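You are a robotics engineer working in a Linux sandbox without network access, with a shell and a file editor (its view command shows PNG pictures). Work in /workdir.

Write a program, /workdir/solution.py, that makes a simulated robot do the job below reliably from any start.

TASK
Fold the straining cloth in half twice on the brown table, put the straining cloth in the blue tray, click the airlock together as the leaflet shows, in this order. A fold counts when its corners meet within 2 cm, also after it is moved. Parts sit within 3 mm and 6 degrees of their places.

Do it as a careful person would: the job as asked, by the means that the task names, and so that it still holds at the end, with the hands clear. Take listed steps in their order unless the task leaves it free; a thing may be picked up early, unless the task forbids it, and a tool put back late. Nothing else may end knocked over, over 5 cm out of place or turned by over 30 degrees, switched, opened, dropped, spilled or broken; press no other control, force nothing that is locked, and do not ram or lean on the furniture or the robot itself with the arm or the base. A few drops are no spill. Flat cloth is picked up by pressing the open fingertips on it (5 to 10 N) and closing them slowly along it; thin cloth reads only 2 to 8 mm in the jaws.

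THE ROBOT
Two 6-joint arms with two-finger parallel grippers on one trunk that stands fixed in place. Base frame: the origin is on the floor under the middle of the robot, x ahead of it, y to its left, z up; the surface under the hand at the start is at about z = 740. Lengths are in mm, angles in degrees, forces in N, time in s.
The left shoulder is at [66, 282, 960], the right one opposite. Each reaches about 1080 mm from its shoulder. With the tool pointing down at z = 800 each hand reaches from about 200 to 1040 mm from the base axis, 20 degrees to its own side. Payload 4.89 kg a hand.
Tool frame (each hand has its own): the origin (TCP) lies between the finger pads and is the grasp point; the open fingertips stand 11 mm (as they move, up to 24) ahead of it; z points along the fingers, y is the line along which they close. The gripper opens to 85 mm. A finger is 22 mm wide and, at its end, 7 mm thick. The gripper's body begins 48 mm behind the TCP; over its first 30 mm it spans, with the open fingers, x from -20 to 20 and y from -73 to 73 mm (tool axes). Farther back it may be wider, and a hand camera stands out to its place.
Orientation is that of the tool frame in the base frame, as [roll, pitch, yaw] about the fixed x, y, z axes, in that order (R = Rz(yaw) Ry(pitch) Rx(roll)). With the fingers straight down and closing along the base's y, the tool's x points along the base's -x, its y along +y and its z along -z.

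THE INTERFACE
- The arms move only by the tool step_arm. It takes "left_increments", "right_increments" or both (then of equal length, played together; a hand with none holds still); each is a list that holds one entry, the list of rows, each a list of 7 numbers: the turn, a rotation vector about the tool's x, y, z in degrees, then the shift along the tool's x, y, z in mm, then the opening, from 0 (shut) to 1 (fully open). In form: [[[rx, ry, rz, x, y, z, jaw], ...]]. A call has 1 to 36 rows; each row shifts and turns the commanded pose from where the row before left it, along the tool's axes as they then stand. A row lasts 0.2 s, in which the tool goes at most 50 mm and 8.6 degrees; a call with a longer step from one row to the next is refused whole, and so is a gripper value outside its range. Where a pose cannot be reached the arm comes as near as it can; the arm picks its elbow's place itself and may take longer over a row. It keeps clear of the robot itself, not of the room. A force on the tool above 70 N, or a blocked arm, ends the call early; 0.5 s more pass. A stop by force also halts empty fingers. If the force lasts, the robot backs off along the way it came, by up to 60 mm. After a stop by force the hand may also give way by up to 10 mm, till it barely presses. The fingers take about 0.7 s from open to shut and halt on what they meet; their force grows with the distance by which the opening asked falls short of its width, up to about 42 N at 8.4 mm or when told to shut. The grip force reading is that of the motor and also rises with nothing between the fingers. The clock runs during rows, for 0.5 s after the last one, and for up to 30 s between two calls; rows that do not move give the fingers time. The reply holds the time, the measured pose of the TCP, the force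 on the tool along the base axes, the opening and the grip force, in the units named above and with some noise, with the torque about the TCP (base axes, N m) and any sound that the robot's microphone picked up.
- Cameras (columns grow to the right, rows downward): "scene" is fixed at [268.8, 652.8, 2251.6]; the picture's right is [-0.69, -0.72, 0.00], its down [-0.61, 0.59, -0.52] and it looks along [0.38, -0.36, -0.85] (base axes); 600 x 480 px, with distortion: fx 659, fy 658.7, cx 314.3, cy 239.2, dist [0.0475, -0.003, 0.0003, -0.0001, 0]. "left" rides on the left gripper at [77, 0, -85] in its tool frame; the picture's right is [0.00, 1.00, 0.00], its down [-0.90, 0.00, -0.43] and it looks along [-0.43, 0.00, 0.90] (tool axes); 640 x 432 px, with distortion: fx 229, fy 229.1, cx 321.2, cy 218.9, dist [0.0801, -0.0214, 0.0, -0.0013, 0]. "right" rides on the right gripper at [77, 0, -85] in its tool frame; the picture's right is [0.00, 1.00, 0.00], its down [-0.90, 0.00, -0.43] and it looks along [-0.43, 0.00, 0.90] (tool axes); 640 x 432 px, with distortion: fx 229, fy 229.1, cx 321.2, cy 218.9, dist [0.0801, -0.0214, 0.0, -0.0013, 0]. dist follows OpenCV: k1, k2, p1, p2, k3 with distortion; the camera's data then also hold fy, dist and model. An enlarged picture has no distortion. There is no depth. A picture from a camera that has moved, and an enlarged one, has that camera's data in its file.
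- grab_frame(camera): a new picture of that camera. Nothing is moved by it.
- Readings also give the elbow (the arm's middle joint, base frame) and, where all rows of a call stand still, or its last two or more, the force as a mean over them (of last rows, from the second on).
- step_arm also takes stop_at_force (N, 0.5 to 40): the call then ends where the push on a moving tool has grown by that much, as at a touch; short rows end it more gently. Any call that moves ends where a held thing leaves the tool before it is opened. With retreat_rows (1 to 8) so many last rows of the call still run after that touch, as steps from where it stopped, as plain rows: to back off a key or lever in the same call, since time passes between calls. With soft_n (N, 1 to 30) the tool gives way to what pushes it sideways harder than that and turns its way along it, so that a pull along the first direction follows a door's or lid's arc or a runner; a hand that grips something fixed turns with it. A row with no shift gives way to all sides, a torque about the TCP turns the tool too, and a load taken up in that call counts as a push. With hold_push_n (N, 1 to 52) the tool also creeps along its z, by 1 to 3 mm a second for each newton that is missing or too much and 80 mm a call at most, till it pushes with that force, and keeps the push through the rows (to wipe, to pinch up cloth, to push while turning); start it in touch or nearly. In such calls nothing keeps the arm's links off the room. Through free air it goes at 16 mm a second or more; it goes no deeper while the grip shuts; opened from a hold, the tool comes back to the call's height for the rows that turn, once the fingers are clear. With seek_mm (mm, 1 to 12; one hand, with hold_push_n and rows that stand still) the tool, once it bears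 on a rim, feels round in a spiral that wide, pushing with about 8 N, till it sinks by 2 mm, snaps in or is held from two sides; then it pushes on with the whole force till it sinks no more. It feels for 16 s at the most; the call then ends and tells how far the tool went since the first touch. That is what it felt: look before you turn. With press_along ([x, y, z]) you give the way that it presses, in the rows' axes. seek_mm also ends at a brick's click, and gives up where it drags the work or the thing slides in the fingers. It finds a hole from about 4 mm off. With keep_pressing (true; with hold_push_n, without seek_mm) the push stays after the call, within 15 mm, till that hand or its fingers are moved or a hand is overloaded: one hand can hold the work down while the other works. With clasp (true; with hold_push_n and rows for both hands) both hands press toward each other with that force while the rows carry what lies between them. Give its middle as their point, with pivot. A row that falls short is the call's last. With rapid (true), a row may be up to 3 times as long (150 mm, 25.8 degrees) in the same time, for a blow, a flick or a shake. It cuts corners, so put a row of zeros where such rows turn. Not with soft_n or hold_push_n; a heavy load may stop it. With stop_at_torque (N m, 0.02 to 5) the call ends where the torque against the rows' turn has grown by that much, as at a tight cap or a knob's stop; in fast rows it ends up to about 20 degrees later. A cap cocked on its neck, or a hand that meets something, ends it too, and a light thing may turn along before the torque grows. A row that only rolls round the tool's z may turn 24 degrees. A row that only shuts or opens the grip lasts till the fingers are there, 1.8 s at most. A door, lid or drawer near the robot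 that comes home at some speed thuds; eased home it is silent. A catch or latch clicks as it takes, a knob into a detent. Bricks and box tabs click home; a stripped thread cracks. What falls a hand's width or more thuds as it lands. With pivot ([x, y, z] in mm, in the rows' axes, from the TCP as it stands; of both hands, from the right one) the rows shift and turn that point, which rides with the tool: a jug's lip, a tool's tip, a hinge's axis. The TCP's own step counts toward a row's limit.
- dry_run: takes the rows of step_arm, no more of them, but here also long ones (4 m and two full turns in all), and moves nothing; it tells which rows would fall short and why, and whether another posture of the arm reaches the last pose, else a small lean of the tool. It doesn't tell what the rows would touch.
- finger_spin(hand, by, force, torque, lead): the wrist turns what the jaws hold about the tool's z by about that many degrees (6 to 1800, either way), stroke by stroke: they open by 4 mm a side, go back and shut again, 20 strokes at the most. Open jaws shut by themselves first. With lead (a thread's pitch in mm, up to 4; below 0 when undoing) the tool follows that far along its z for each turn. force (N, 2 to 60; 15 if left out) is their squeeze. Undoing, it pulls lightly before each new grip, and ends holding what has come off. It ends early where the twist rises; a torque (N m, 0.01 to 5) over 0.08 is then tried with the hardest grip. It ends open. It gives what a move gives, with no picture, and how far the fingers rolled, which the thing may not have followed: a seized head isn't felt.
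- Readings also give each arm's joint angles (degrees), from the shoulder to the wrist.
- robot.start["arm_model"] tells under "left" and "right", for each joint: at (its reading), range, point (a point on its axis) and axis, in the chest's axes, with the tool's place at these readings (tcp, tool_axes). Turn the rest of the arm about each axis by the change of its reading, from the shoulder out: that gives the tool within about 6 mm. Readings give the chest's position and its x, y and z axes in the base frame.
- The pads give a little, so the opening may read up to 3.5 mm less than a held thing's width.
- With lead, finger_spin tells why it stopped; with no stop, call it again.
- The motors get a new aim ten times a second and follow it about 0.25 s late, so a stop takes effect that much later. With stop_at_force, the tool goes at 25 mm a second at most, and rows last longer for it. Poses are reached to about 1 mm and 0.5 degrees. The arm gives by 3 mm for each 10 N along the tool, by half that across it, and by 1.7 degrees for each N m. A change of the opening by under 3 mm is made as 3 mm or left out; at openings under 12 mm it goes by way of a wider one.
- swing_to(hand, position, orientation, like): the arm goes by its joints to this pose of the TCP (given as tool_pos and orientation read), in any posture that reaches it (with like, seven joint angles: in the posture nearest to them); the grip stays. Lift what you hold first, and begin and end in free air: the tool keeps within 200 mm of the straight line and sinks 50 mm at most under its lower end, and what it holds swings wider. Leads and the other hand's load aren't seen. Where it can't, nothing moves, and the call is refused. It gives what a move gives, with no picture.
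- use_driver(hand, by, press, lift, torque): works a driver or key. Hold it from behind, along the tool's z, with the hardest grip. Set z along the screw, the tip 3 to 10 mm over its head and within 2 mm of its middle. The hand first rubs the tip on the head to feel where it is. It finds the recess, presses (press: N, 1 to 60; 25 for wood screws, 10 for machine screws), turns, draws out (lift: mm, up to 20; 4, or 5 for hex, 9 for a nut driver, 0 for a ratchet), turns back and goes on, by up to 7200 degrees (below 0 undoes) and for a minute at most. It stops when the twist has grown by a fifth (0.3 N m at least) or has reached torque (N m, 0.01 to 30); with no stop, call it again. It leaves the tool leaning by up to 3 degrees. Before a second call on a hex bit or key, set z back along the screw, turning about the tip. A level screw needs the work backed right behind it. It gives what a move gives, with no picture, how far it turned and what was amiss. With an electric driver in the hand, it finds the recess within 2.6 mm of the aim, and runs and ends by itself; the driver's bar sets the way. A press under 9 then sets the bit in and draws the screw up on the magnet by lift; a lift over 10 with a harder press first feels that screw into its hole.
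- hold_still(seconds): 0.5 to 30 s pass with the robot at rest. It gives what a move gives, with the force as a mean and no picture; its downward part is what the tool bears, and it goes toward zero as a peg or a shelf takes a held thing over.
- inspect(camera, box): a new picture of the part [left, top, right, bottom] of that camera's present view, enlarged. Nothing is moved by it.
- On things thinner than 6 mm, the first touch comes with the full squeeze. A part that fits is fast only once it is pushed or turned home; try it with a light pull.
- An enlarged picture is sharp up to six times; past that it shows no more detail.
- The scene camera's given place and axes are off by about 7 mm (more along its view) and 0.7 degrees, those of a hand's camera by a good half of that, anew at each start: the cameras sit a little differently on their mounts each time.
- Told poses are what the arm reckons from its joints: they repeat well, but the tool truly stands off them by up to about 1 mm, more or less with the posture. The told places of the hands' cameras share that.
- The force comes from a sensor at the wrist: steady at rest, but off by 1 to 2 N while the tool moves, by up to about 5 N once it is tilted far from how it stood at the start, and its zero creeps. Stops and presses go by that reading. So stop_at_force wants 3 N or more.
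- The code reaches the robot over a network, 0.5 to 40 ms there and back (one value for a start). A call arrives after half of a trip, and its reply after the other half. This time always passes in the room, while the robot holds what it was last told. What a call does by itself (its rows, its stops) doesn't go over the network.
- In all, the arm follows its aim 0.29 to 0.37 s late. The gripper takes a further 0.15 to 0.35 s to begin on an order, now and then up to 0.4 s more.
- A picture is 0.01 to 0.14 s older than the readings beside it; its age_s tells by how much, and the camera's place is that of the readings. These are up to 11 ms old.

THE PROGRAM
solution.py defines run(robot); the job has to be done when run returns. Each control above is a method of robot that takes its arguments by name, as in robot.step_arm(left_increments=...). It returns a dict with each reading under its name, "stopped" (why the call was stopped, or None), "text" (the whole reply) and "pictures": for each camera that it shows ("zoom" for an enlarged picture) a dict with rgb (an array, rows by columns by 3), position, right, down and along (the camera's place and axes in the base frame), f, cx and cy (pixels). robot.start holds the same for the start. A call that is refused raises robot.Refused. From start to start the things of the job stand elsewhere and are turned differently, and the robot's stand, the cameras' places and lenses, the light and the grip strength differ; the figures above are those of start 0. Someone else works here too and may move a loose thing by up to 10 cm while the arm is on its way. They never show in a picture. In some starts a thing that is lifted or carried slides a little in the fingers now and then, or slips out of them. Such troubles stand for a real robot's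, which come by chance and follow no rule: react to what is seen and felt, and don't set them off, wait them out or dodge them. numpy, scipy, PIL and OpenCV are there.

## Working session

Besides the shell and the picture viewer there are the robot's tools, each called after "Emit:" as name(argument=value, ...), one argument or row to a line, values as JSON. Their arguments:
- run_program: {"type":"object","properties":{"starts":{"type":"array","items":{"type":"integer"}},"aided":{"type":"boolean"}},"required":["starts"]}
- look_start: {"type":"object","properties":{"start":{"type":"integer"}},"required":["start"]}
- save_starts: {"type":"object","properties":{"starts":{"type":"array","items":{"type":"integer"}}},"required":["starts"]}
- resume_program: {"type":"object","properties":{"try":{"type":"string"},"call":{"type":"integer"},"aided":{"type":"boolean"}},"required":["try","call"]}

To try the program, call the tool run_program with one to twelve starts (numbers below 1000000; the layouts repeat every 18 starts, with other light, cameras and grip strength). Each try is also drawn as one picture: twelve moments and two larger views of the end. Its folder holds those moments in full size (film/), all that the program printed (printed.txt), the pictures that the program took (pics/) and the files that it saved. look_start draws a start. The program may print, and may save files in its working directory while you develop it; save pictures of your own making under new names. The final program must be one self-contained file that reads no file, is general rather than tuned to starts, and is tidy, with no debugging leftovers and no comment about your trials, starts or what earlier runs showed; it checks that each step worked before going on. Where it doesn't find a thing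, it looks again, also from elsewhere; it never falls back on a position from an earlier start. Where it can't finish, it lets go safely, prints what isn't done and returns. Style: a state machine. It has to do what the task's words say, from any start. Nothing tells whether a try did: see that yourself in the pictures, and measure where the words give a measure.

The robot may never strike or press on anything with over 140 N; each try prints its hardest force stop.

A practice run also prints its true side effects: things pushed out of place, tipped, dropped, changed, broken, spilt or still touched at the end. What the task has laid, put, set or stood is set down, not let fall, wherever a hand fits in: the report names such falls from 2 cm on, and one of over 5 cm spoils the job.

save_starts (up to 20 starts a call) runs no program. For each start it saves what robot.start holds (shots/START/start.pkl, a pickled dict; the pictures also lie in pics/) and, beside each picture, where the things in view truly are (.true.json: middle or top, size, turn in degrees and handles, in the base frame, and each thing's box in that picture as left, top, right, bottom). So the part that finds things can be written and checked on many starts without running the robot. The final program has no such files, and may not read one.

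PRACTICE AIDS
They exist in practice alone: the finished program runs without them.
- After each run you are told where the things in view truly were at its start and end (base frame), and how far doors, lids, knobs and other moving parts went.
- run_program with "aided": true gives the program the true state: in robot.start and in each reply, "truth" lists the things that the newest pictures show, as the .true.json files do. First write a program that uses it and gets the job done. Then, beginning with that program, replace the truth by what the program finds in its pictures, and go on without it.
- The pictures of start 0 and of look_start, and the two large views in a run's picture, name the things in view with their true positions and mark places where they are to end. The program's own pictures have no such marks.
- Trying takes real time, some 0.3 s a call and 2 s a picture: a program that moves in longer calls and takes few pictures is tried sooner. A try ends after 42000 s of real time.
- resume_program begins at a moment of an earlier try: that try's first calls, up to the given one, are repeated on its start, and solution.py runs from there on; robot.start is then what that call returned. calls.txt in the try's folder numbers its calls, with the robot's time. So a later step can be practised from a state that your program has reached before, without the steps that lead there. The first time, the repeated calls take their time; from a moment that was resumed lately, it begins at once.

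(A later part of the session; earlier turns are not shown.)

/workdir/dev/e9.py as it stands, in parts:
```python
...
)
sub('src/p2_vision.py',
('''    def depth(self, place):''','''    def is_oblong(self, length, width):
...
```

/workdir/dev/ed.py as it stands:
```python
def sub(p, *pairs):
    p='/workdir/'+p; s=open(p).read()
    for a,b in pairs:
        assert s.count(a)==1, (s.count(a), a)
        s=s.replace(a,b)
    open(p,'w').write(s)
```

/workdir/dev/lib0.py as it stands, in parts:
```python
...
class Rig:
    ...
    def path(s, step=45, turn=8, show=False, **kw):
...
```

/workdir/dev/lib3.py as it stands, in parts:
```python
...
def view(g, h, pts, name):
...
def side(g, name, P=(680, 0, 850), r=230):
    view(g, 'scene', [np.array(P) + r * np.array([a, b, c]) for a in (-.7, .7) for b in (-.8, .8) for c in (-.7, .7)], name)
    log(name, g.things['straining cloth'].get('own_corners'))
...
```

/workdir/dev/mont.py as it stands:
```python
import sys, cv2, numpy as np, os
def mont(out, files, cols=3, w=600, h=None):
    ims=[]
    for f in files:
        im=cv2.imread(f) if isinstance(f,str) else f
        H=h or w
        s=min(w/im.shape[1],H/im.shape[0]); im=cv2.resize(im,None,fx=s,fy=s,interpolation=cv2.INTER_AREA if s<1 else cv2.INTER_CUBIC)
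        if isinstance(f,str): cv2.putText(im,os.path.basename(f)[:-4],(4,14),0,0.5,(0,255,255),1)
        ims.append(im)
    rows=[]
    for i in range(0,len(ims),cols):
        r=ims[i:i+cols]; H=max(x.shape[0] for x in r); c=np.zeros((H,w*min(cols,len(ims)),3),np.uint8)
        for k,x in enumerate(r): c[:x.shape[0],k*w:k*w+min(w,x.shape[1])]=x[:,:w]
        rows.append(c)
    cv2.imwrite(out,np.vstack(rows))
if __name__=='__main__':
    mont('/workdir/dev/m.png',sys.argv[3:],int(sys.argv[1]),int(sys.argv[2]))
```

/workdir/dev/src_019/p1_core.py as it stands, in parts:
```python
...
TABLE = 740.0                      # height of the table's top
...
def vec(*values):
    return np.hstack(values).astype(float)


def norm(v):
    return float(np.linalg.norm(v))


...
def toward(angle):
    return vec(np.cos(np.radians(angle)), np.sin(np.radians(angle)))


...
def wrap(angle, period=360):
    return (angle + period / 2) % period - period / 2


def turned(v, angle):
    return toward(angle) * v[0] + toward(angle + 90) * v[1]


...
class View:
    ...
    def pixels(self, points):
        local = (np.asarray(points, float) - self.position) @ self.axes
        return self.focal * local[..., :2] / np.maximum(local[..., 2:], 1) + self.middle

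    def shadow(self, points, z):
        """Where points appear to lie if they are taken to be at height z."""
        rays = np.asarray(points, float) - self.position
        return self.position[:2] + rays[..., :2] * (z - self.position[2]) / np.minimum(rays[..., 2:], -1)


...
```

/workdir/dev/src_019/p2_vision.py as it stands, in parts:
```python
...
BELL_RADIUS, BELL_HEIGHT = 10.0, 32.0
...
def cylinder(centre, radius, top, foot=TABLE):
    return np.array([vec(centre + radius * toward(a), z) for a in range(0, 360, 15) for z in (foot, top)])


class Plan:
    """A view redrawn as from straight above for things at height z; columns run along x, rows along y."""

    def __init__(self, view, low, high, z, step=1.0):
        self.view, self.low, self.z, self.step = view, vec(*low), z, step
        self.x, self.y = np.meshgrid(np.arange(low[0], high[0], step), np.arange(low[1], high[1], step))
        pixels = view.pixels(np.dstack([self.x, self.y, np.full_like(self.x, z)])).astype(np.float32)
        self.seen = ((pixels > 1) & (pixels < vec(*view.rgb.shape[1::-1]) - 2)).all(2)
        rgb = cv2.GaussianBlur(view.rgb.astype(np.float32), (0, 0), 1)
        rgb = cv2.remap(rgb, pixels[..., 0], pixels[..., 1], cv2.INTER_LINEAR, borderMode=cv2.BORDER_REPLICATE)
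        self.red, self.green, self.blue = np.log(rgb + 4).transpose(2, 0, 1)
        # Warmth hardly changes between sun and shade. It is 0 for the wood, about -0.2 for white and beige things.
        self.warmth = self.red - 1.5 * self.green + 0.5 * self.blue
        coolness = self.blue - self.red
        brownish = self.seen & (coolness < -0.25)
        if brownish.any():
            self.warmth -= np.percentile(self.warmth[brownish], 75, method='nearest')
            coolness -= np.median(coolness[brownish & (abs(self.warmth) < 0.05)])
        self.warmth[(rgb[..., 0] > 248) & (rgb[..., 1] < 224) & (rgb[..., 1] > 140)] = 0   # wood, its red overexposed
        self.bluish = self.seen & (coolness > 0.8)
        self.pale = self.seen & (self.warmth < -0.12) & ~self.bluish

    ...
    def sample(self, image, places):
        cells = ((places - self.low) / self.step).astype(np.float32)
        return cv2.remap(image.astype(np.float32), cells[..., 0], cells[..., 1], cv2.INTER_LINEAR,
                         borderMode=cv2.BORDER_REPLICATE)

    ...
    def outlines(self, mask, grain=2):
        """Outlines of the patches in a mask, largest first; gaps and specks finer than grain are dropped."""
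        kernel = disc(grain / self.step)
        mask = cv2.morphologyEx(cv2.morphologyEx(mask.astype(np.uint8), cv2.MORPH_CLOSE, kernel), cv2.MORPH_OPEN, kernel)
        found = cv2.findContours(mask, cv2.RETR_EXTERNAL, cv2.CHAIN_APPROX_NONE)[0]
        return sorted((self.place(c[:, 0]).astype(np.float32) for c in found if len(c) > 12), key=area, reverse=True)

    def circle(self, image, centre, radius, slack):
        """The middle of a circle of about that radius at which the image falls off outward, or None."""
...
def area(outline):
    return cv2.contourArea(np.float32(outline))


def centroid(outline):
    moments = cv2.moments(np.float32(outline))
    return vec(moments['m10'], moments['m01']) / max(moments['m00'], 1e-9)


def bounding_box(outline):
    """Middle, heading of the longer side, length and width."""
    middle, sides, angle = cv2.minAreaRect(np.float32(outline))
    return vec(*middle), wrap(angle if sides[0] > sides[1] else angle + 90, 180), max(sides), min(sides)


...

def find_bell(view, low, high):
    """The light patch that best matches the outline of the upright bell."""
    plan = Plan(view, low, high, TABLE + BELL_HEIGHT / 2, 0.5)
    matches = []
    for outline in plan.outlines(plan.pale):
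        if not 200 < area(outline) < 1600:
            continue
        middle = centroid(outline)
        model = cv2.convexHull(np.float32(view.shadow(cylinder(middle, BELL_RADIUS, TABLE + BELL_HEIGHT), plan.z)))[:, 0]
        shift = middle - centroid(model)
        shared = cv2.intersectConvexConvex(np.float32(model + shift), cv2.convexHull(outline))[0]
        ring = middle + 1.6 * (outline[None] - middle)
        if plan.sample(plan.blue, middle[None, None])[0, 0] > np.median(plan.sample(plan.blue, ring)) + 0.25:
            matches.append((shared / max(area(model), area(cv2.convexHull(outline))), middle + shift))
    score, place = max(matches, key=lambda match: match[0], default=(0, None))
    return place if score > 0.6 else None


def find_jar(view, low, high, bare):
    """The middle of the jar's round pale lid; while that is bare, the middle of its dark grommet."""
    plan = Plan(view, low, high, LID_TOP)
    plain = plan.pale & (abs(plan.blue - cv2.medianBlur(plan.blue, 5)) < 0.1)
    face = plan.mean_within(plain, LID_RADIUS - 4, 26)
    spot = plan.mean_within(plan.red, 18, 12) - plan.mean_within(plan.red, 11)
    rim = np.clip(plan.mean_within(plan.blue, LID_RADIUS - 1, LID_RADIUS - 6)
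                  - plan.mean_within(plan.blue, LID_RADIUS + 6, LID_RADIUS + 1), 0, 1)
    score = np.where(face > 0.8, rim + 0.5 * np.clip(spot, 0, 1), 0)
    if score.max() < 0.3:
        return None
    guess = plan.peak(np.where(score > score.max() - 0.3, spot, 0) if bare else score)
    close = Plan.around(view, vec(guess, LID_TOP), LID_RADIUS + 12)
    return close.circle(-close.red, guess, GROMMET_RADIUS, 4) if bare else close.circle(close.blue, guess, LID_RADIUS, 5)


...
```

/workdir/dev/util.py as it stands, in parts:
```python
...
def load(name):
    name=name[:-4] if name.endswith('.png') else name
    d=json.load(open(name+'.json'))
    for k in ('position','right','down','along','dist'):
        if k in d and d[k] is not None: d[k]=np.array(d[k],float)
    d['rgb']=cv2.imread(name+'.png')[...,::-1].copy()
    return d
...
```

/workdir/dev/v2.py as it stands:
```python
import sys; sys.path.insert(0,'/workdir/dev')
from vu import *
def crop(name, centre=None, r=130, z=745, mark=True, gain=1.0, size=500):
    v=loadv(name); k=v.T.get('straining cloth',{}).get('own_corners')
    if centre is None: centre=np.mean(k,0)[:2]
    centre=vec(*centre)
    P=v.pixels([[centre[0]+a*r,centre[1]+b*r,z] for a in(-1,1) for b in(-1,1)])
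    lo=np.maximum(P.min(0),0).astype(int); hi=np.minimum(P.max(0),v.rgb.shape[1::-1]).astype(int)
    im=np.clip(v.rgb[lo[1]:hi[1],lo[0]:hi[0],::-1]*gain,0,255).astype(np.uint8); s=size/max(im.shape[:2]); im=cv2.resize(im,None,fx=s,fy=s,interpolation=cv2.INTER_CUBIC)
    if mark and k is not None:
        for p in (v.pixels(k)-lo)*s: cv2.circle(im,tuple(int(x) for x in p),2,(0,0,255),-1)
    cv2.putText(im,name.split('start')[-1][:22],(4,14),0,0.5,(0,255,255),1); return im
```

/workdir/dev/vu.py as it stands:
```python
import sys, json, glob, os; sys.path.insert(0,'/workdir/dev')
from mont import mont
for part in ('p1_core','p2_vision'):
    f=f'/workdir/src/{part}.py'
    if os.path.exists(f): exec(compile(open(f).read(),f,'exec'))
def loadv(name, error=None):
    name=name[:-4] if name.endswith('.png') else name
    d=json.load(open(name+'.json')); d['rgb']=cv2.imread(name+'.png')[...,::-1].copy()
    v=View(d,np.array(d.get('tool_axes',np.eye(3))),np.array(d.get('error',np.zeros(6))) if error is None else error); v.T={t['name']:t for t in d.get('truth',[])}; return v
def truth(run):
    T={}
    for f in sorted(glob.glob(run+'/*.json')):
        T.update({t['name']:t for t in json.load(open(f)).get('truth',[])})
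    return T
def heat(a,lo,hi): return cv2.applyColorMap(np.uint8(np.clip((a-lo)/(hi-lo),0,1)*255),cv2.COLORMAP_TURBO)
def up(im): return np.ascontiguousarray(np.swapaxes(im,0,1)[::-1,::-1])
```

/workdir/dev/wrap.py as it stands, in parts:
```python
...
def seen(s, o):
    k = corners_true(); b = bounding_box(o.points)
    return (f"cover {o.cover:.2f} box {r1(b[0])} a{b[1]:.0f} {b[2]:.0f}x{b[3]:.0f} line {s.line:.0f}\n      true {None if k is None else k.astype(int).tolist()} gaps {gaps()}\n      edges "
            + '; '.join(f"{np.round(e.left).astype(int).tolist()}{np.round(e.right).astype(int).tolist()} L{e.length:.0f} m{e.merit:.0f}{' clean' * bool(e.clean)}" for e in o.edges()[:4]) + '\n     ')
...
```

View /workdir/dev/m.png

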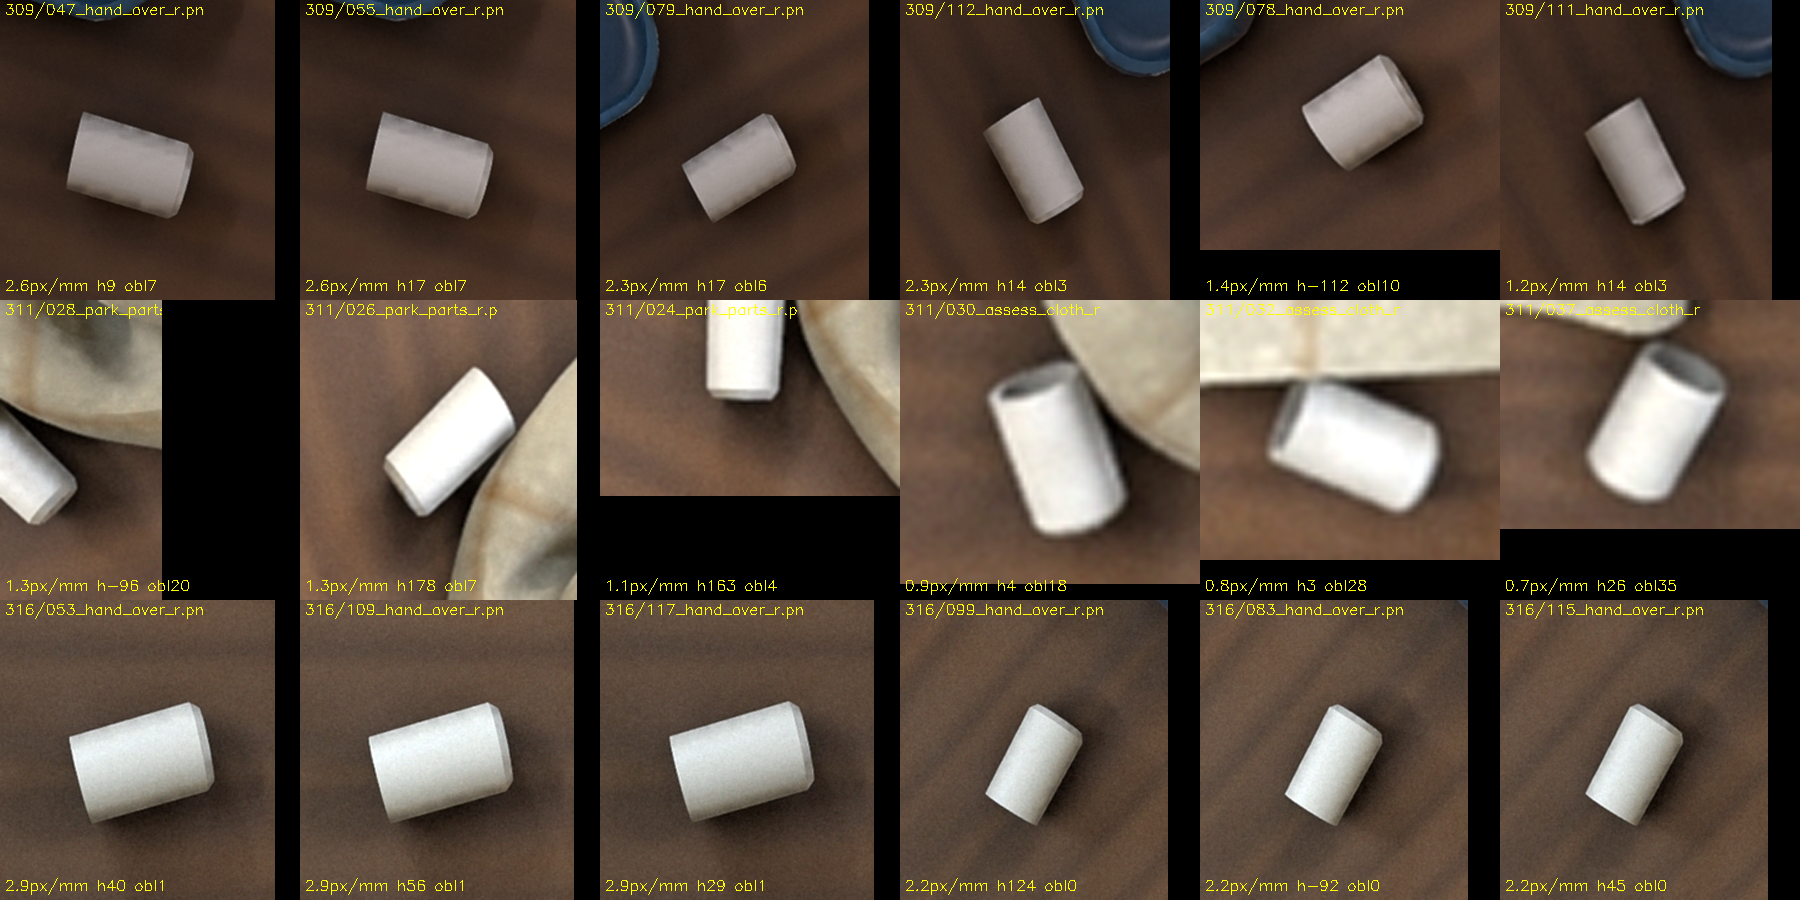

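```bash
cd /workdir && cat > dev/t_bell.py <<'E'
import sys; sys.path.insert(0,'/workdir/dev')
from vu import *
from multiprocessing import Pool
def on_its_side(radius, length, angle):
    rim = radius * np.array([toward(a) for a in range(0, 360, 15)])
    return np.array([vec(turned((end, across), angle), TABLE + radius + up) for across, up in rim for end in (-length / 2, length / 2)])
SH = [cylinder(vec(0,0), 10, TABLE+32)] + [on_its_side(10, 32, a) for a in range(0,180,15)]
def cands(view, low, high):
    step = max(0.25, norm(vec(*high)-low)/1500)
    plan = Plan(view, low, high, TABLE + 12, step)
    cool = plan.blue - plan.red; b = plan.seen & (cool<-0.25) & (abs(plan.warmth)<0.05)
    if b.any(): cool = cool - np.median(cool[b])
    out=[]
    for c in (-9, 0.35, 0.42, 0.49):
        for outline in plan.outlines(plan.pale & (cool>c), 3*step):
            if not 200 < area(outline) < 1600: continue
            middle = centroid(outline); hull = cv2.convexHull(outline)
            ring = middle + 1.6 * (outline[None] - middle)
            contrast = plan.sample(plan.blue, middle[None, None])[0, 0] - np.median(plan.sample(plan.blue, ring))
            sc=[]
            for s in SH:
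                model = cv2.convexHull(np.float32(view.shadow(s + vec(middle,0), plan.z)))[:, 0]
                shift = middle - centroid(model)
                shared = cv2.intersectConvexConvex(np.float32(model + shift), hull)[0]
                sc.append((shared / (area(model) + area(hull) - shared) * area(outline)/area(hull), middle+shift))
            k=int(np.argmax([s[0] for s in sc]))
            out.append((sc[k][0], sc[k][1], k, c, contrast, sc[0][0], max(s[0] for s in sc[1:])))
    return out
def work(f):
    v=loadv(f); t=v.T.get('airlock bell'); low,high=map(np.array,v.picture['region'])
    if not t: return None
    c=vec(*t['centre']); p=v.pixels(c)
    inview = (low+15<c[:2]).all() and (c[:2]<high-15).all() and 10<p[0]<v.rgb.shape[1]-10 and 10<p[1]<v.rgb.shape[0]-10 and c[2]<760
    d=c-v.position
    return f,inview,c,t['tilt'],norm(high-low),np.degrees(np.arctan2(norm(d[:2]),-d[2])),cands(v,low,high)
if __name__=='__main__':
    fs=[f for pat in sys.argv[1:] for f in sorted(glob.glob(f'/workdir/runs/{pat}/[0-9]*.png'))]
    with Pool(8) as P: R=[r for r in P.map(work,fs,8) if r]
    import pickle; pickle.dump(R,open('/tmp/bell.pkl','wb')); print(len(R))
E
nproc; time python3 dev/t_bell.py '019_*' '018_*'
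```

```text
2
829
real	1m40.848s
user	2m49.016s
sys	0m19.773s
```

```bash
cd /workdir && cat > dev/t_bell2.py <<'E'
import pickle, numpy as np
R=pickle.load(open('/tmp/bell.pkl','rb'))
T=[];F=[]
for f,inview,c,tilt,size,obl,C in R:
    tr=[x for x in C if np.linalg.norm(x[1]-c[:2])<14]; fa=[x for x in C if np.linalg.norm(x[1]-c[:2])>=14]
    name=f.split('runs/')[1]
    if inview:
        b=max(tr,key=lambda x:x[0],default=None); T.append((name,tilt,size,obl,b))
    for x in fa:
        if x[0]>0.7: F.append((name,x,c))
print('true, in view',len(T))
for lo,hi in ((0,200),(200,500),(500,2000)):
  for lying in (0,1):
    S=np.array([t[4][0] if t[4] else 0 for t in T if lo<=t[2]<hi and (t[1]>60)==lying])
    if len(S): print(lo,hi,'lying',lying,len(S),np.percentile(S,(0,2,10,50,90)).round(2))
print('low true'); 
for t in T:
    if not t[4] or t[4][0]<0.8 or t[4][4]<0.25: print(t[0],t[1],round(t[2]),round(t[3]),t[4] and np.round([t[4][0],t[4][3],t[4][4]],2))
print('misclass')
for t in T:
    if t[4] and (t[4][2]>0)!=(t[1]>60) and t[3]<40: print(t[0],t[1],round(t[2]),'obl',round(t[3]),np.round(t[4][5:],2))
print('false',len(F))
for n,x,c in sorted(F,key=lambda f:-f[1][0])[:60]: print(n,round(x[0],2),x[1].round(),x[2],x[3],round(x[4],2),c)
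E
python3 dev/t_bell2.py | cut -c1-130 | head -190
```

```text
true, in view 340
0 200 lying 0 29 [0.9  0.9  0.92 0.94 0.95]
0 200 lying 1 39 [0.85 0.87 0.88 0.9  0.94]
200 500 lying 0 31 [0.   0.11 0.68 0.89 0.91]
200 500 lying 1 40 [0.8  0.82 0.85 0.87 0.92]
500 2000 lying 0 149 [0.   0.   0.   0.86 0.91]
500 2000 lying 1 52 [0.56 0.81 0.84 0.87 0.92]
low true
019_start307/022_park_parts_r.png 0 958 37 [ 0.69 -9.    1.02]
019_start307/025_park_parts_r.png 0 958 37 [ 0.68 -9.    1.  ]
019_start307/041_fetch_tray_r.png 0 958 39 [ 0.72 -9.    1.02]
019_start307/042_fetch_tray_r.png 0 958 39 [ 0.69 -9.    1.03]
019_start307/044_put_in_tray_r.png 0 958 39 [ 0.69 -9.    1.03]
019_start307/045_check_tray_r.png 0 958 39 [ 0.67 -9.    1.02]
019_start307/046_check_tray_r.png 0 958 39 [ 0.68 -9.    1.05]
019_start307/047_return_tray_r.png 0 958 39 [ 0.68 -9.    1.04]
019_start307/048_return_tray_r.png 0 958 39 [ 0.68 -9.    1.02]
019_start307/052_hand_over_r.png 0 958 36 [ 0.67 -9.    1.05]
019_start307/056_take_part_l.png 0 212 31 [ 0.78 -9.    0.93]
019_start308/034_fetch_tray_r.png 0 958 39 [ 0.66 -9.    1.09]
019_start308/035_fetch_tray_r.png 0 958 39 [ 0.73 -9.    1.05]
019_start308/037_put_in_tray_r.png 0 958 39 [ 0.62 -9.    1.08]
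019_start308/038_check_tray_r.png 0 958 39 [ 0.62 -9.    1.13]
019_start308/039_check_tray_r.png 0 958 39 [ 0.63 -9.    1.13]
019_start308/040_return_tray_r.png 0 958 39 [ 0.6  -9.    1.12]
019_start308/041_return_tray_r.png 0 958 39 [ 0.62 -9.    1.1 ]
019_start308/045_hand_over_r.png 0 958 37 [ 0.57 -9.    1.11]
019_start308/049_take_part_l.png 0 212 31 [ 0.68 -9.    0.91]
019_start309/018_shift_tray_r.png 0 958 36 None
019_start309/031_fetch_tray_r.png 0 958 36 None
019_start309/034_check_tray_r.png 0 958 36 None
019_start309/035_check_tray_r.png 0 958 36 None
019_start309/036_return_tray_r.png 0 958 36 None
019_start309/037_return_tray_r.png 0 958 36 None
019_start309/041_hand_over_r.png 0 958 31 None
019_start310/018_shift_tray_r.png 0 958 41 None
019_start310/019_park_parts_r.png 0 958 38 None
019_start310/034_fetch_tray_r.png 0 958 41 None
019_start310/037_check_tray_r.png 0 958 41 None
019_start310/038_check_tray_r.png 0 958 41 None
019_start310/039_return_tray_r.png 0 958 41 None
019_start310/040_return_tray_r.png 0 958 41 None
019_start310/044_hand_over_r.png 0 958 38 None
019_start310/045_hand_over_r.png 0 958 42 None
019_start310/048_hand_over_r.png 0 212 63 [0.18 0.42 0.65]
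019_start311/031_assess_cloth_r.png 89 722 24 [0.56 0.35 1.22]
019_start312/018_shift_tray_r.png 0 958 39 None
019_start312/019_park_parts_r.png 0 958 35 None
019_start312/034_fetch_tray_r.png 0 958 40 None
019_start312/037_check_tray_r.png 0 958 39 None
019_start312/038_check_tray_r.png 0 958 39 None
019_start312/039_return_tray_r.png 0 958 39 None
019_start312/040_return_tray_r.png 0 958 39 None
019_start312/044_hand_over_r.png 0 958 35 None
019_start312/045_hand_over_r.png 0 958 42 [0.76 0.42 1.26]
019_start313/033_fetch_tray_r.png 0 958 38 [0.77 0.35 1.  ]
019_start313/034_fetch_tray_r.png 0 958 38 [ 0.75 -9.    1.09]
019_start313/036_put_in_tray_r.png 0 958 38 [0.76 0.35 1.04]
019_start313/037_check_tray_r.png 0 958 38 [ 0.74 -9.    1.06]
019_start313/038_check_tray_r.png 0 958 38 [ 0.78 -9.    1.03]
019_start313/039_return_tray_r.png 0 958 38 [ 0.72 -9.    1.05]
019_start313/040_return_tray_r.png 0 958 39 [ 0.7  -9.    1.06]
019_start313/044_hand_over_r.png 0 958 36 [ 0.77 -9.    1.05]
019_start315/018_shift_tray_r.png 0 958 42 None
019_start315/019_park_parts_r.png 0 958 38 None
019_start315/034_fetch_tray_r.png 0 958 41 None
019_start315/037_check_tray_r.png 0 958 41 None
019_start315/038_check_tray_r.png 0 958 41 None
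019_start315/039_return_tray_r.png 0 958 41 None
019_start315/040_return_tray_r.png 0 958 41 None
019_start315/044_hand_over_r.png 0 958 38 [ 0.39 -9.    0.65]
019_start315/045_hand_over_r.png 0 958 43 None
019_start315/053_hand_over_r.png 0 958 38 None
019_start315/054_hand_over_r.png 0 958 43 None
019_start315/057_hand_over_r.png 0 212 62 None
019_start315/059_take_part_l.png 0 212 40 [0.66 0.35 1.1 ]
019_start316/098_hand_over_r.png 90 467 24 [ 0.8  -9.    1.03]
misclass
019_start307/046_check_tray_r.png 0 958 obl 39 [0.68 0.68]
019_start307/047_return_tray_r.png 0 958 obl 39 [0.67 0.68]
019_start308/037_put_in_tray_r.png 0 958 obl 39 [0.62 0.62]
019_start311/024_park_parts_r.png 90 467 obl 4 [0.84 0.56]
019_start315/059_take_part_l.png 0 212 obl 40 [0.64 0.66]
false 153
019_start314/027_assess_cloth_r.png 0.88 [690. 159.] 1 0.35 0.56 [ 905. -554.  756.]
019_start314/030_first_fold_r.png 0.88 [690. 159.] 1 0.35 0.56 [ 905. -554.  756.]
019_start314/022_assess_cloth_r.png 0.87 [690. 159.] 1 0.35 0.56 [ 905. -554.  756.]
019_start314/026_assess_cloth_r.png 0.87 [689. 159.] 1 0.35 0.56 [ 905. -554.  756.]
019_start314/025_assess_cloth_r.png 0.87 [690. 159.] 1 0.35 0.56 [ 905. -554.  756.]
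019_start314/031_assess_cloth_r.png 0.87 [690. 159.] 1 0.35 0.56 [ 905. -554.  756.]
019_start314/023_assess_cloth_r.png 0.87 [690. 159.] 1 0.35 0.56 [ 905. -554.  756.]
019_start314/038_assess_cloth_r.png 0.87 [690. 159.] 1 0.42 0.56 [ 905. -554.  756.]
019_start314/038_assess_cloth_r.png 0.87 [690. 159.] 1 0.35 0.56 [ 905. -554.  756.]
019_start314/032_assess_cloth_r.png 0.87 [690. 159.] 1 0.35 0.56 [ 905. -554.  756.]
019_start314/024_assess_cloth_r.png 0.87 [690. 159.] 1 0.35 0.56 [ 905. -554.  756.]
019_start314/035_assess_cloth_r.png 0.86 [690. 159.] 1 0.35 0.56 [ 905. -554.  756.]
019_start314/025_assess_cloth_r.png 0.86 [690. 159.] 1 0.42 0.57 [ 905. -554.  756.]
019_start314/035_assess_cloth_r.png 0.86 [690. 159.] 1 0.42 0.57 [ 905. -554.  756.]
019_start314/023_assess_cloth_r.png 0.86 [690. 159.] 1 0.42 0.56 [ 905. -554.  756.]
019_start314/031_assess_cloth_r.png 0.86 [690. 159.] 1 0.42 0.56 [ 905. -554.  756.]
019_start314/024_assess_cloth_r.png 0.86 [690. 159.] 1 0.42 0.56 [ 905. -554.  756.]
019_start314/030_first_fold_r.png 0.86 [690. 159.] 1 0.42 0.56 [ 905. -554.  756.]
019_start314/022_assess_cloth_r.png 0.86 [690. 159.] 1 0.42 0.56 [ 905. -554.  756.]
019_start314/026_assess_cloth_r.png 0.85 [689. 159.] 1 0.42 0.57 [ 905. -554.  756.]
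019_start314/032_assess_cloth_r.png 0.85 [690. 159.] 1 0.42 0.57 [ 905. -554.  756.]
019_start314/027_assess_cloth_r.png 0.85 [690. 159.] 1 0.42 0.57 [ 905. -554.  756.]
019_start315/025_first_fold_l.png 0.84 [679.  12.] 7 0.35 0.09 [1077. -153.  756.]
019_start307/032_assess_cloth_r.png 0.82 [814. 159.] 1 0.35 0.76 [ 903. -555.  756.]
019_start307/043_assess_cloth_r.png 0.82 [814. 159.] 1 0.35 0.74 [ 903. -555.  756.]
019_start307/031_assess_cloth_r.png 0.82 [814. 159.] 1 0.35 0.75 [ 903. -555.  756.]
019_start314/038_assess_cloth_r.png 0.82 [690. 159.] 1 0.49 0.57 [ 905. -554.  756.]
019_start307/036_assess_cloth_r.png 0.82 [814. 159.] 1 0.35 0.74 [ 903. -555.  756.]
019_start307/040_assess_cloth_r.png 0.82 [814. 159.] 1 0.35 0.74 [ 903. -555.  756.]
019_start307/030_assess_cloth_r.png 0.82 [814. 159.] 1 0.35 0.75 [ 903. -555.  756.]
019_start307/035_first_fold_r.png 0.82 [814. 159.] 1 0.35 0.74 [ 903. -555.  756.]
019_start314/039_put_in_tray_r.png 0.82 [1157. -305.] 1 0.35 0.12 [ 905. -554.  756.]
019_start307/037_assess_cloth_r.png 0.81 [814. 159.] 1 0.35 0.75 [ 903. -555.  756.]
019_start314/023_assess_cloth_r.png 0.8 [690. 159.] 1 0.49 0.58 [ 905. -554.  756.]
019_start314/030_first_fold_r.png 0.8 [690. 160.] 1 0.49 0.57 [ 905. -554.  756.]
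019_start314/035_assess_cloth_r.png 0.8 [690. 159.] 1 0.49 0.57 [ 905. -554.  756.]
019_start314/031_assess_cloth_r.png 0.8 [690. 160.] 1 0.49 0.57 [ 905. -554.  756.]
019_start314/025_assess_cloth_r.png 0.8 [690. 160.] 1 0.49 0.57 [ 905. -554.  756.]
019_start307/032_assess_cloth_r.png 0.8 [814. 159.] 1 0.42 0.74 [ 903. -555.  756.]
019_start314/026_assess_cloth_r.png 0.79 [689. 159.] 1 0.49 0.58 [ 905. -554.  756.]
019_start314/024_assess_cloth_r.png 0.79 [690. 160.] 1 0.49 0.57 [ 905. -554.  756.]
019_start314/022_assess_cloth_r.png 0.79 [690. 159.] 1 0.49 0.57 [ 905. -554.  756.]
019_start314/032_assess_cloth_r.png 0.79 [690. 160.] 1 0.49 0.57 [ 905. -554.  756.]
019_start314/053_hand_over_r.png 0.79 [1157. -304.] 1 0.35 0.12 [891. 164. 906.]
019_start307/043_assess_cloth_r.png 0.79 [814. 159.] 1 0.42 0.73 [ 903. -555.  756.]
019_start316/122_hand_over_r.png 0.79 [1151. -523.] 1 0.42 0.46 [ 861. -462.  750.]
019_start309/033_put_in_tray_r.png 0.79 [1168.   75.] 7 0.35 0.64 [1020. -190.  756.]
019_start307/031_assess_cloth_r.png 0.79 [814. 159.] 1 0.42 0.73 [ 903. -555.  756.]
019_start310/028_assess_cloth_r.png 0.79 [ 768. -240.] 7 0.35 0.11 [1075. -145.  756.]
019_start314/027_assess_cloth_r.png 0.78 [690. 160.] 1 0.49 0.56 [ 905. -554.  756.]
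019_start307/036_assess_cloth_r.png 0.78 [814. 159.] 1 0.42 0.73 [ 903. -555.  756.]
019_start307/040_assess_cloth_r.png 0.78 [814. 159.] 1 0.42 0.72 [ 903. -555.  756.]
019_start307/035_first_fold_r.png 0.78 [814. 159.] 1 0.42 0.72 [ 903. -555.  756.]
019_start307/030_assess_cloth_r.png 0.78 [814. 159.] 1 0.42 0.74 [ 903. -555.  756.]
019_start313/031_second_fold_r.png 0.78 [679. -94.] 7 0.35 0.11 [ 906. -555.  756.]
019_start307/037_assess_cloth_r.png 0.78 [814. 159.] 1 0.42 0.73 [ 903. -555.  756.]
019_start314/025_assess_cloth_r.png 0.77 [ 672. -146.] 0 0.35 0.05 [ 905. -554.  756.]
019_start306/003_survey_l.png 0.77 [953. 261.] 6 0.42 -2.68 [883. -92. 756.]
019_start316/008_survey_l.png 0.77 [789. 153.] 3 0.42 0.38 [ 917. -112.  756.]
019_start314/009_survey_r.png 0.76 [1160. -304.] 1 0.35 0.1 [882. -95. 756.]
```

```bash
cd /workdir && cat dev/ed.py && python3 - <<'E'
import sys; sys.path.insert(0,'dev')
from ed import sub
sub('src/p2_vision.py',
('''class Plan:
    """A view''','''def on_its_side(radius, length, angle):
    rim = radius * np.array([toward(a) for a in range(0, 360, 15)])
    return np.array([vec(turned((end, across), angle), TABLE + radius + up)
                     for across, up in rim for end in (-length / 2, length / 2)])


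class Plan:
    """A view'''),
('''        coolness = self.blue - self.red
        brownish = self.seen & (coolness < -0.25)
        if brownish.any():
            self.warmth -= np.percentile(self.warmth[brownish], 75, method='nearest')
            coolness -= np.median(coolness[brownish & (abs(self.warmth) < 0.05)])
''','''        self.coolness = self.blue - self.red
        brownish = self.seen & (self.coolness < -0.25)
        if brownish.any():
            self.warmth -= np.percentile(self.warmth[brownish], 75, method='nearest')
            self.coolness -= np.median(self.coolness[brownish & (abs(self.warmth) < 0.05)])
'''),
("self.seen & (coolness > 0.8)","self.seen & (self.coolness > 0.8)"),
('''def find_bell(view, low, high):
    """The light patch that best matches the outline of the upright bell."""
    plan = Plan(view, low, high, TABLE + BELL_HEIGHT / 2, 0.5)
    matches = []
    for outline in plan.outlines(plan.pale):
        if not 200 < area(outline) < 1600:
            continue
        middle = centroid(outline)
        model = cv2.convexHull(np.float32(view.shadow(cylinder(middle, BELL_RADIUS, TABLE + BELL_HEIGHT), plan.z)))[:, 0]
        shift = middle - centroid(model)
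        shared = cv2.intersectConvexConvex(np.float32(model + shift), cv2.convexHull(outline))[0]
        ring = middle + 1.6 * (outline[None] - middle)
        if plan.sample(plan.blue, middle[None, None])[0, 0] > np.median(plan.sample(plan.blue, ring)) + 0.25:
            matches.append((shared / max(area(model), area(cv2.convexHull(outline))), middle + shift))
    score, place = max(matches, key=lambda match: match[0], default=(0, None))
    return place if score > 0.6 else None
''','''def white_patches(plan, grain):
    """Outlines of small patches that are lighter than their ground, each with a doubt: those that only their
    coolness parts from something beige are less sure."""
    for doubt, coolness in ((0, -1), (0.25, 0.35), (0.25, 0.42), (0.25, 0.49)):
        for outline in plan.outlines(plan.pale & (plan.coolness > coolness), grain):
            middle = centroid(outline)
            inside, ring = (middle + scale * (outline[None] - middle) for scale in (0.3, 1.6))
            if (200 < area(outline) < 1600 and plan.sample(np.pad(plan.seen[2:-2, 2:-2], 2), outline[None]).all()
                    and np.median(plan.sample(plan.blue, inside)) > np.median(plan.sample(plan.blue, ring)) + 0.25):
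                yield doubt, outline


def likeness(plan, outline, solid):
    """How well an outline matches a solid that is given about the origin, and where the solid then is."""
    middle, hull = centroid(outline), cv2.convexHull(outline)
    model = cv2.convexHull(np.float32(plan.view.shadow(solid + vec(middle, 0), plan.z)))[:, 0]
    shift = middle - centroid(model)
    shared = cv2.intersectConvexConvex(np.float32(model + shift), hull)[0]
    return shared / (area(model) + area(hull) - shared) * area(outline) / area(hull), middle + shift


def find_bell(view, low, high):
    """The patch that best matches the bell, upright or, if the match is close, on its side."""
    plan = Plan(view, low, high, TABLE + BELL_HEIGHT / 2, 0.5)
    solids = [(0, cylinder(0, BELL_RADIUS, TABLE + BELL_HEIGHT))]
    solids += [(0.25, on_its_side(BELL_RADIUS, BELL_HEIGHT, angle)) for angle in range(0, 180, 15)]
    matches = [(score - max(doubts), place) for doubt, outline in white_patches(plan, 2) for rarity, solid in solids
               for doubts, (score, place) in [((doubt, rarity), likeness(plan, outline, solid))]]
    score, place = max(matches, key=lambda match: match[0], default=(0, None))
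    return place if score > 0.53 else None
'''))
E
cat > dev/t_bell.py <<'E'
import sys; sys.path.insert(0,'/workdir/dev')
from vu import *
from multiprocessing import Pool
OLD={}; exec(open('/workdir/dev/src_019/p1_core.py').read()+open('/workdir/dev/src_019/p2_vision.py').read(), OLD)
def work(f):
    d=json.load(open(f[:-4]+'.json')); low,high=map(np.array,d['region']); size=high-low
    look = size[0]>500 and any(k in f for k in ('survey','hand_over','park')); close = abs(size[0]-100)<1 or abs(size[0]-330)<1
    if not (look or close): return None
    v=loadv(f); t=v.T.get('airlock bell') or truth(os.path.dirname(f)).get('airlock bell')
    c=vec(*t['centre']); 
    return f.split('runs/')[1],size[0],c,t['tilt'],bool((low+15<c[:2]).all() and (c[:2]<high-15).all()),OLD['find_bell'](v,low,high),find_bell(v,low,high)
if __name__=='__main__':
    fs=[f for pat in sys.argv[1:] for f in sorted(glob.glob(f'/workdir/runs/{pat}/[0-9]*.png'))]
    with Pool(2) as P: R=[r for r in P.map(work,fs,8) if r]
    cls=lambda p,c: 'none' if p is None else 'ok' if norm(p-c[:2])<14 else 'FALSE'
    from collections import Counter
    C=Counter((s>500,tilt>60,inv,cls(o,c),cls(n,c)) for f,s,c,tilt,inv,o,n in R)
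    for k in sorted(C): print('lookout' if k[0] else 'close','lying' if k[1] else 'upright','in' if k[2] else 'out','old',k[3],'new',k[4],C[k])
    for f,s,c,tilt,inv,o,n in R:
        if cls(n,c)=='FALSE' or (cls(o,c)=='ok' and (cls(n,c)!='ok' or tilt<60 and norm(o-n)>0.5)): print(f,round(s),c,tilt,None if o is None else o.round(1),None if n is None else n.round(1))
E
time python3 dev/t_bell.py '019_*' '018_*' '017_*' '016_*' | cut -c1-150 | head -80
```

```text
def sub(p, *pairs):
    p='/workdir/'+p; s=open(p).read()
    for a,b in pairs:
        assert s.count(a)==1, (s.count(a), a)
        s=s.replace(a,b)
    open(p,'w').write(s)
close upright out old FALSE new none 4
close upright out old none new none 182
close upright in old none new none 35
close upright in old none new ok 14
close upright in old ok new ok 71
close lying out old FALSE new none 4
close lying out old none new none 43
close lying in old FALSE new FALSE 2
close lying in old FALSE new none 4
close lying in old FALSE new ok 17
close lying in old none new none 42
close lying in old none new ok 60
close lying in old ok new ok 11
lookout upright out old FALSE new FALSE 1
lookout upright out old FALSE new none 6
lookout upright out old none new none 63
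lookout upright in old FALSE new none 2
lookout upright in old none new none 15
lookout upright in old ok new none 1
lookout upright in old ok new ok 100
lookout lying in old none new ok 7
lookout lying in old ok new ok 19
019_start309/085_hand_over_r.png 330 [ 889. -215.  750.] 90 [1098.2  -10.9] [1098.2  -10.9]
019_start309/094_hand_over_r.png 330 [ 889. -215.  750.] 90 [1096.6  -10.1] [1096.6  -10.1]
016_start288/046_hand_over_r.png 620 [ 959. -599.  756.] 0 [ 958.6 -602.6] None
016_start302/051_hand_over_r.png 620 [903. 183. 906.] 0 [1146.1 -437.3] [1146.1 -437.3]
real	2m13.675s
user	3m52.565s
sys	0m20.282s
```

```bash
cd /workdir && cat > dev/v4.py <<'E'
import sys; sys.path.insert(0,'/workdir/dev')
from v2 import *
ims=[]; seen=set()
for f in [f for pat in ('019_*','018_*','017_*') for f in sorted(glob.glob(f'/workdir/runs/{pat}/[0-9]*.png'))]:
    d=json.load(open(f[:-4]+'.json')); low,high=map(np.array,d['region']); size=high-low
    if not (abs(size[0]-100)<1 or abs(size[0]-330)<1): continue
    t={t['name']:t for t in d['truth']}.get('airlock bell')
    if not t: continue
    c=vec(*t['centre'])
    if c[2]>760 or not ((low+15<c[:2]).all() and (c[:2]<high-15).all()): continue
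    v=loadv(f); p=find_bell(v,low,high)
    if p is not None and norm(p-c[:2])<14: continue
    key=(f.split('/')[-2], tuple(np.round(v.position/25)))
    if key in seen: continue
    seen.add(key)
    im=v.rgb[...,::-1].copy(); cv2.circle(im,tuple(int(x) for x in v.pixels(c)),12,(0,0,255),2)
    if p is not None: cv2.circle(im,tuple(int(x) for x in v.pixels(vec(p,756))),12,(0,255,0),2)
    s=250/max(im.shape[:2]); im=cv2.resize(im,None,fx=s,fy=s,interpolation=cv2.INTER_AREA); im=cv2.copyMakeBorder(im,0,250-im.shape[0],0,250-im.shape[1],0)
    cv2.putText(im,f.split('start')[-1][:18]+f' {size[0]:.0f}',(4,14),0,0.45,(0,255,255),1); ims.append(im)
print(len(ims)); ims=ims[:28]
while len(ims)%7: ims.append(np.zeros((250,250,3),np.uint8))
cv2.imwrite('/workdir/dev/m.png',np.vstack([np.hstack(ims[i:i+7]) for i in range(0,len(ims),7)]))
E
python3 dev/v4.py
```

```text
2
```

View /workdir/dev/m.png

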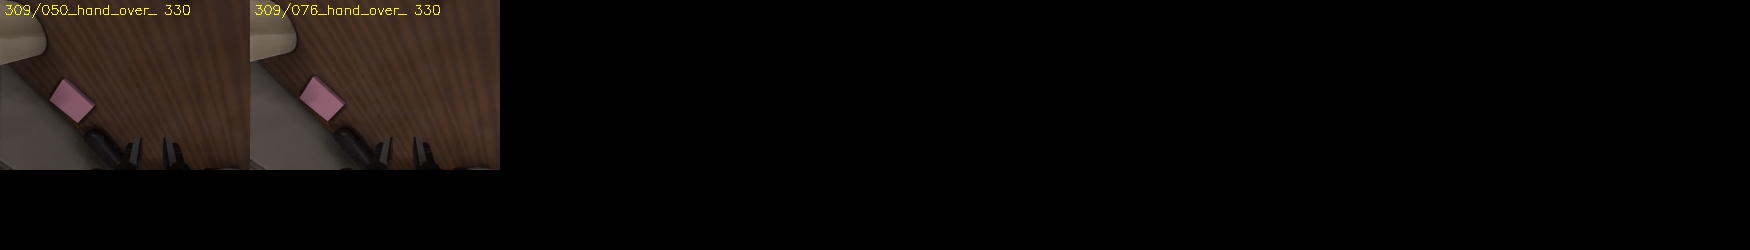

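```bash
cd /workdir && python3 - <<'E'
import sys; sys.path.insert(0,'dev')
from ed import sub
sub('src/p2_vision.py',
('''def find_jar(view''','''def find_lying_bell(view, low, high):
    """Seen from straight above: the bell's middle and the heading of its chamfered top, if it lies on its side."""
    plan = Plan(view, low, high, TABLE + BELL_RADIUS, 0.25)
    for _, outline in white_patches(plan, 0.75):
        middle, angle, _, _ = bounding_box(outline)
        score, place = likeness(plan, outline, on_its_side(BELL_RADIUS, BELL_HEIGHT, angle))
        if score > max(0.8, likeness(plan, outline, cylinder(0, BELL_RADIUS, TABLE + BELL_HEIGHT))[0]):
            corners = [((outline - middle) @ toward(angle + turn)).max() for turn in (-45, 45, 135, 225)]
            DBG.append((score, (sum(corners[:2]) - sum(corners[2:])) * 0.707))
            return place, angle + 180 * (sum(corners[:2]) > sum(corners[2:]))
    return None


def find_jar(view'''))
E
cat > dev/t_lie.py <<'E'
import sys; sys.path.insert(0,'/workdir/dev')
import vu
from vu import *
DBG=vu.DBG=[]; seen=set()
for f in [f for pat in sys.argv[1:] for f in sorted(glob.glob(f'/workdir/runs/{pat}/[0-9]*.png'))]:
    d=json.load(open(f[:-4]+'.json')); low,high=map(np.array,d['region']); size=high-low
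    t={t['name']:t for t in d['truth']}.get('airlock bell')
    if not t: continue
    c=vec(*t['centre'])
    if c[2]>760 or not ((low+22<c[:2]).all() and (c[:2]<high-22).all()) or size[0]>340: continue
    dd=c-vec(*d['position']); obl=np.degrees(np.arctan2(norm(dd[:2]),-dd[2]))
    key=(f.split('/')[-2], tuple(np.round(vec(*d['position'])/10)),round(size[0]))
    if obl>32 or key in seen: continue
    seen.add(key); v=loadv(f); DBG.clear(); r=find_lying_bell(v,c[:2]-40,c[:2]+40)
    if t['tilt']>60 or r: print(f.split('runs/')[1],round(size[0]),'obl',round(obl),'tilt',t['tilt'],r and ((r[0]-c[:2]).round(1),round(wrap(r[1]),1)),np.round(DBG,2).tolist())
    else: print(f'u{obl:.0f}',end=' ')
E
python3 dev/t_lie.py '019_*' '018_*' '017_*' '016_*' | cut -c1-400
```

```text
u14 u29 u7 u29 u0 u30 u7 u29 u7 u29 u0 u30 u18 u31 u10 u29 u0 u32 u30 019_start309/047_hand_over_r.png 100 obl 7 tilt 90 (array([ 0.8, -0.5]), np.float64(88.5)) [[0.95, -1.24]]
019_start309/048_hand_over_r.png 330 obl 7 tilt 90 (array([ 0.6, -0.8]), np.float64(88.8)) [[0.92, -0.72]]
019_start309/064_hand_over_r.png 100 obl 7 tilt 90 (array([ 0.7, -0.8]), np.float64(88.2)) [[0.96, -1.26]]
019_start309/065_hand_over_r.png 330 obl 7 tilt 90 (array([ 0.5, -1.1]), np.float64(89.0)) [[0.91, -0.92]]
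019_start309/111_hand_over_r.png 330 obl 4 tilt 90 (array([ 0.6, -1. ]), np.float64(88.3)) [[0.92, -0.68]]
019_start309/112_hand_over_r.png 100 obl 4 tilt 90 (array([ 0.6, -0.8]), np.float64(88.5)) [[0.94, -1.17]]
u1 u18 019_start311/024_park_parts_r.png 330 obl 4 tilt 90 None []
019_start311/026_park_parts_r.png 330 obl 7 tilt 90 (array([-2. ,  1.1]), np.float64(19.9)) [[0.89, -1.08]]
u0 u29 u29 u1 u29 u18 u31 u7 u30 u1 u29 u13 u29 u7 u29 u1 u30 u1 u14 u3 u29 u18 u31 019_start316/053_hand_over_r.png 100 obl 0 tilt 90 (array([ 0.4, -0.7]), np.float64(101.7)) [[0.93, 1.12]]
019_start316/054_hand_over_r.png 330 obl 0 tilt 90 (array([ 0.3, -0.9]), np.float64(101.0)) [[0.88, 1.31]]
019_start316/059_hand_over_r.png 100 obl 1 tilt 90 (array([ 0.3, -0.7]), np.float64(100.0)) [[0.88, 1.32]]
u14 u30 u7 u29 u1 u29 u14 u29 u7 u17 u31 u1 u31 u31 u0 u17 u10 u30 u0 u30 u32 u0 u29 u18 u31 u7 u30 u1 u30 u1 u29 u17 u31 u7 u29 016_start298/038_hand_over_r.png 100 obl 18 tilt 90 (array([ 0.6, -0.6]), np.float64(-172.7)) [[0.95, 0.26]]
016_start298/039_hand_over_r.png 150 obl 31 tilt 90 (array([ 0.5, -0.6]), np.float64(7.5)) [[0.94, -0.2]]
016_start298/040_take_part_l.png 100 obl 0 tilt 90 None []
016_start298/041_take_part_l.png 330 obl 0 tilt 90 None []
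u18 u29 u7 u29 u0 u0 u10 u29 u7 u29 u1 u31 u10 u29 u7 u30 u0 u30 u1 u16 u0 u29 
```

```bash
cd /workdir && python3 dev/mont.py 4 400 runs/016_start298/038_hand_over_r.png runs/016_start298/039_hand_over_r.png runs/016_start298/040_take_part_l.png runs/016_start298/041_take_part_l.png; python3 -c "
import json
for n in ('038_hand_over_r','040_take_part_l'):
    d=json.load(open('/workdir/runs/016_start298/'+n+'.json')); print([t for t in d['truth'] if 'bell' in t['name']], d['region'])
"
```

```text
[{'name': 'airlock bell', 'centre': [972.0, -436.0, 750.0], 'size': [20.0, 20.0, 32.0], 'yaw': -83.0, 'tilt': 90, 'foot_top_z': [736.0, 764.0]}] [[919.1, -484.5], [1019.1, -384.5]]
[{'name': 'airlock bell', 'centre': [700.0, -13.0, 751.0], 'size': [20.0, 20.0, 32.0], 'yaw': -56.0, 'tilt': 90, 'foot_top_z': [737.0, 765.0]}] [[647.5, -63.7], [747.5, 36.3]]
```

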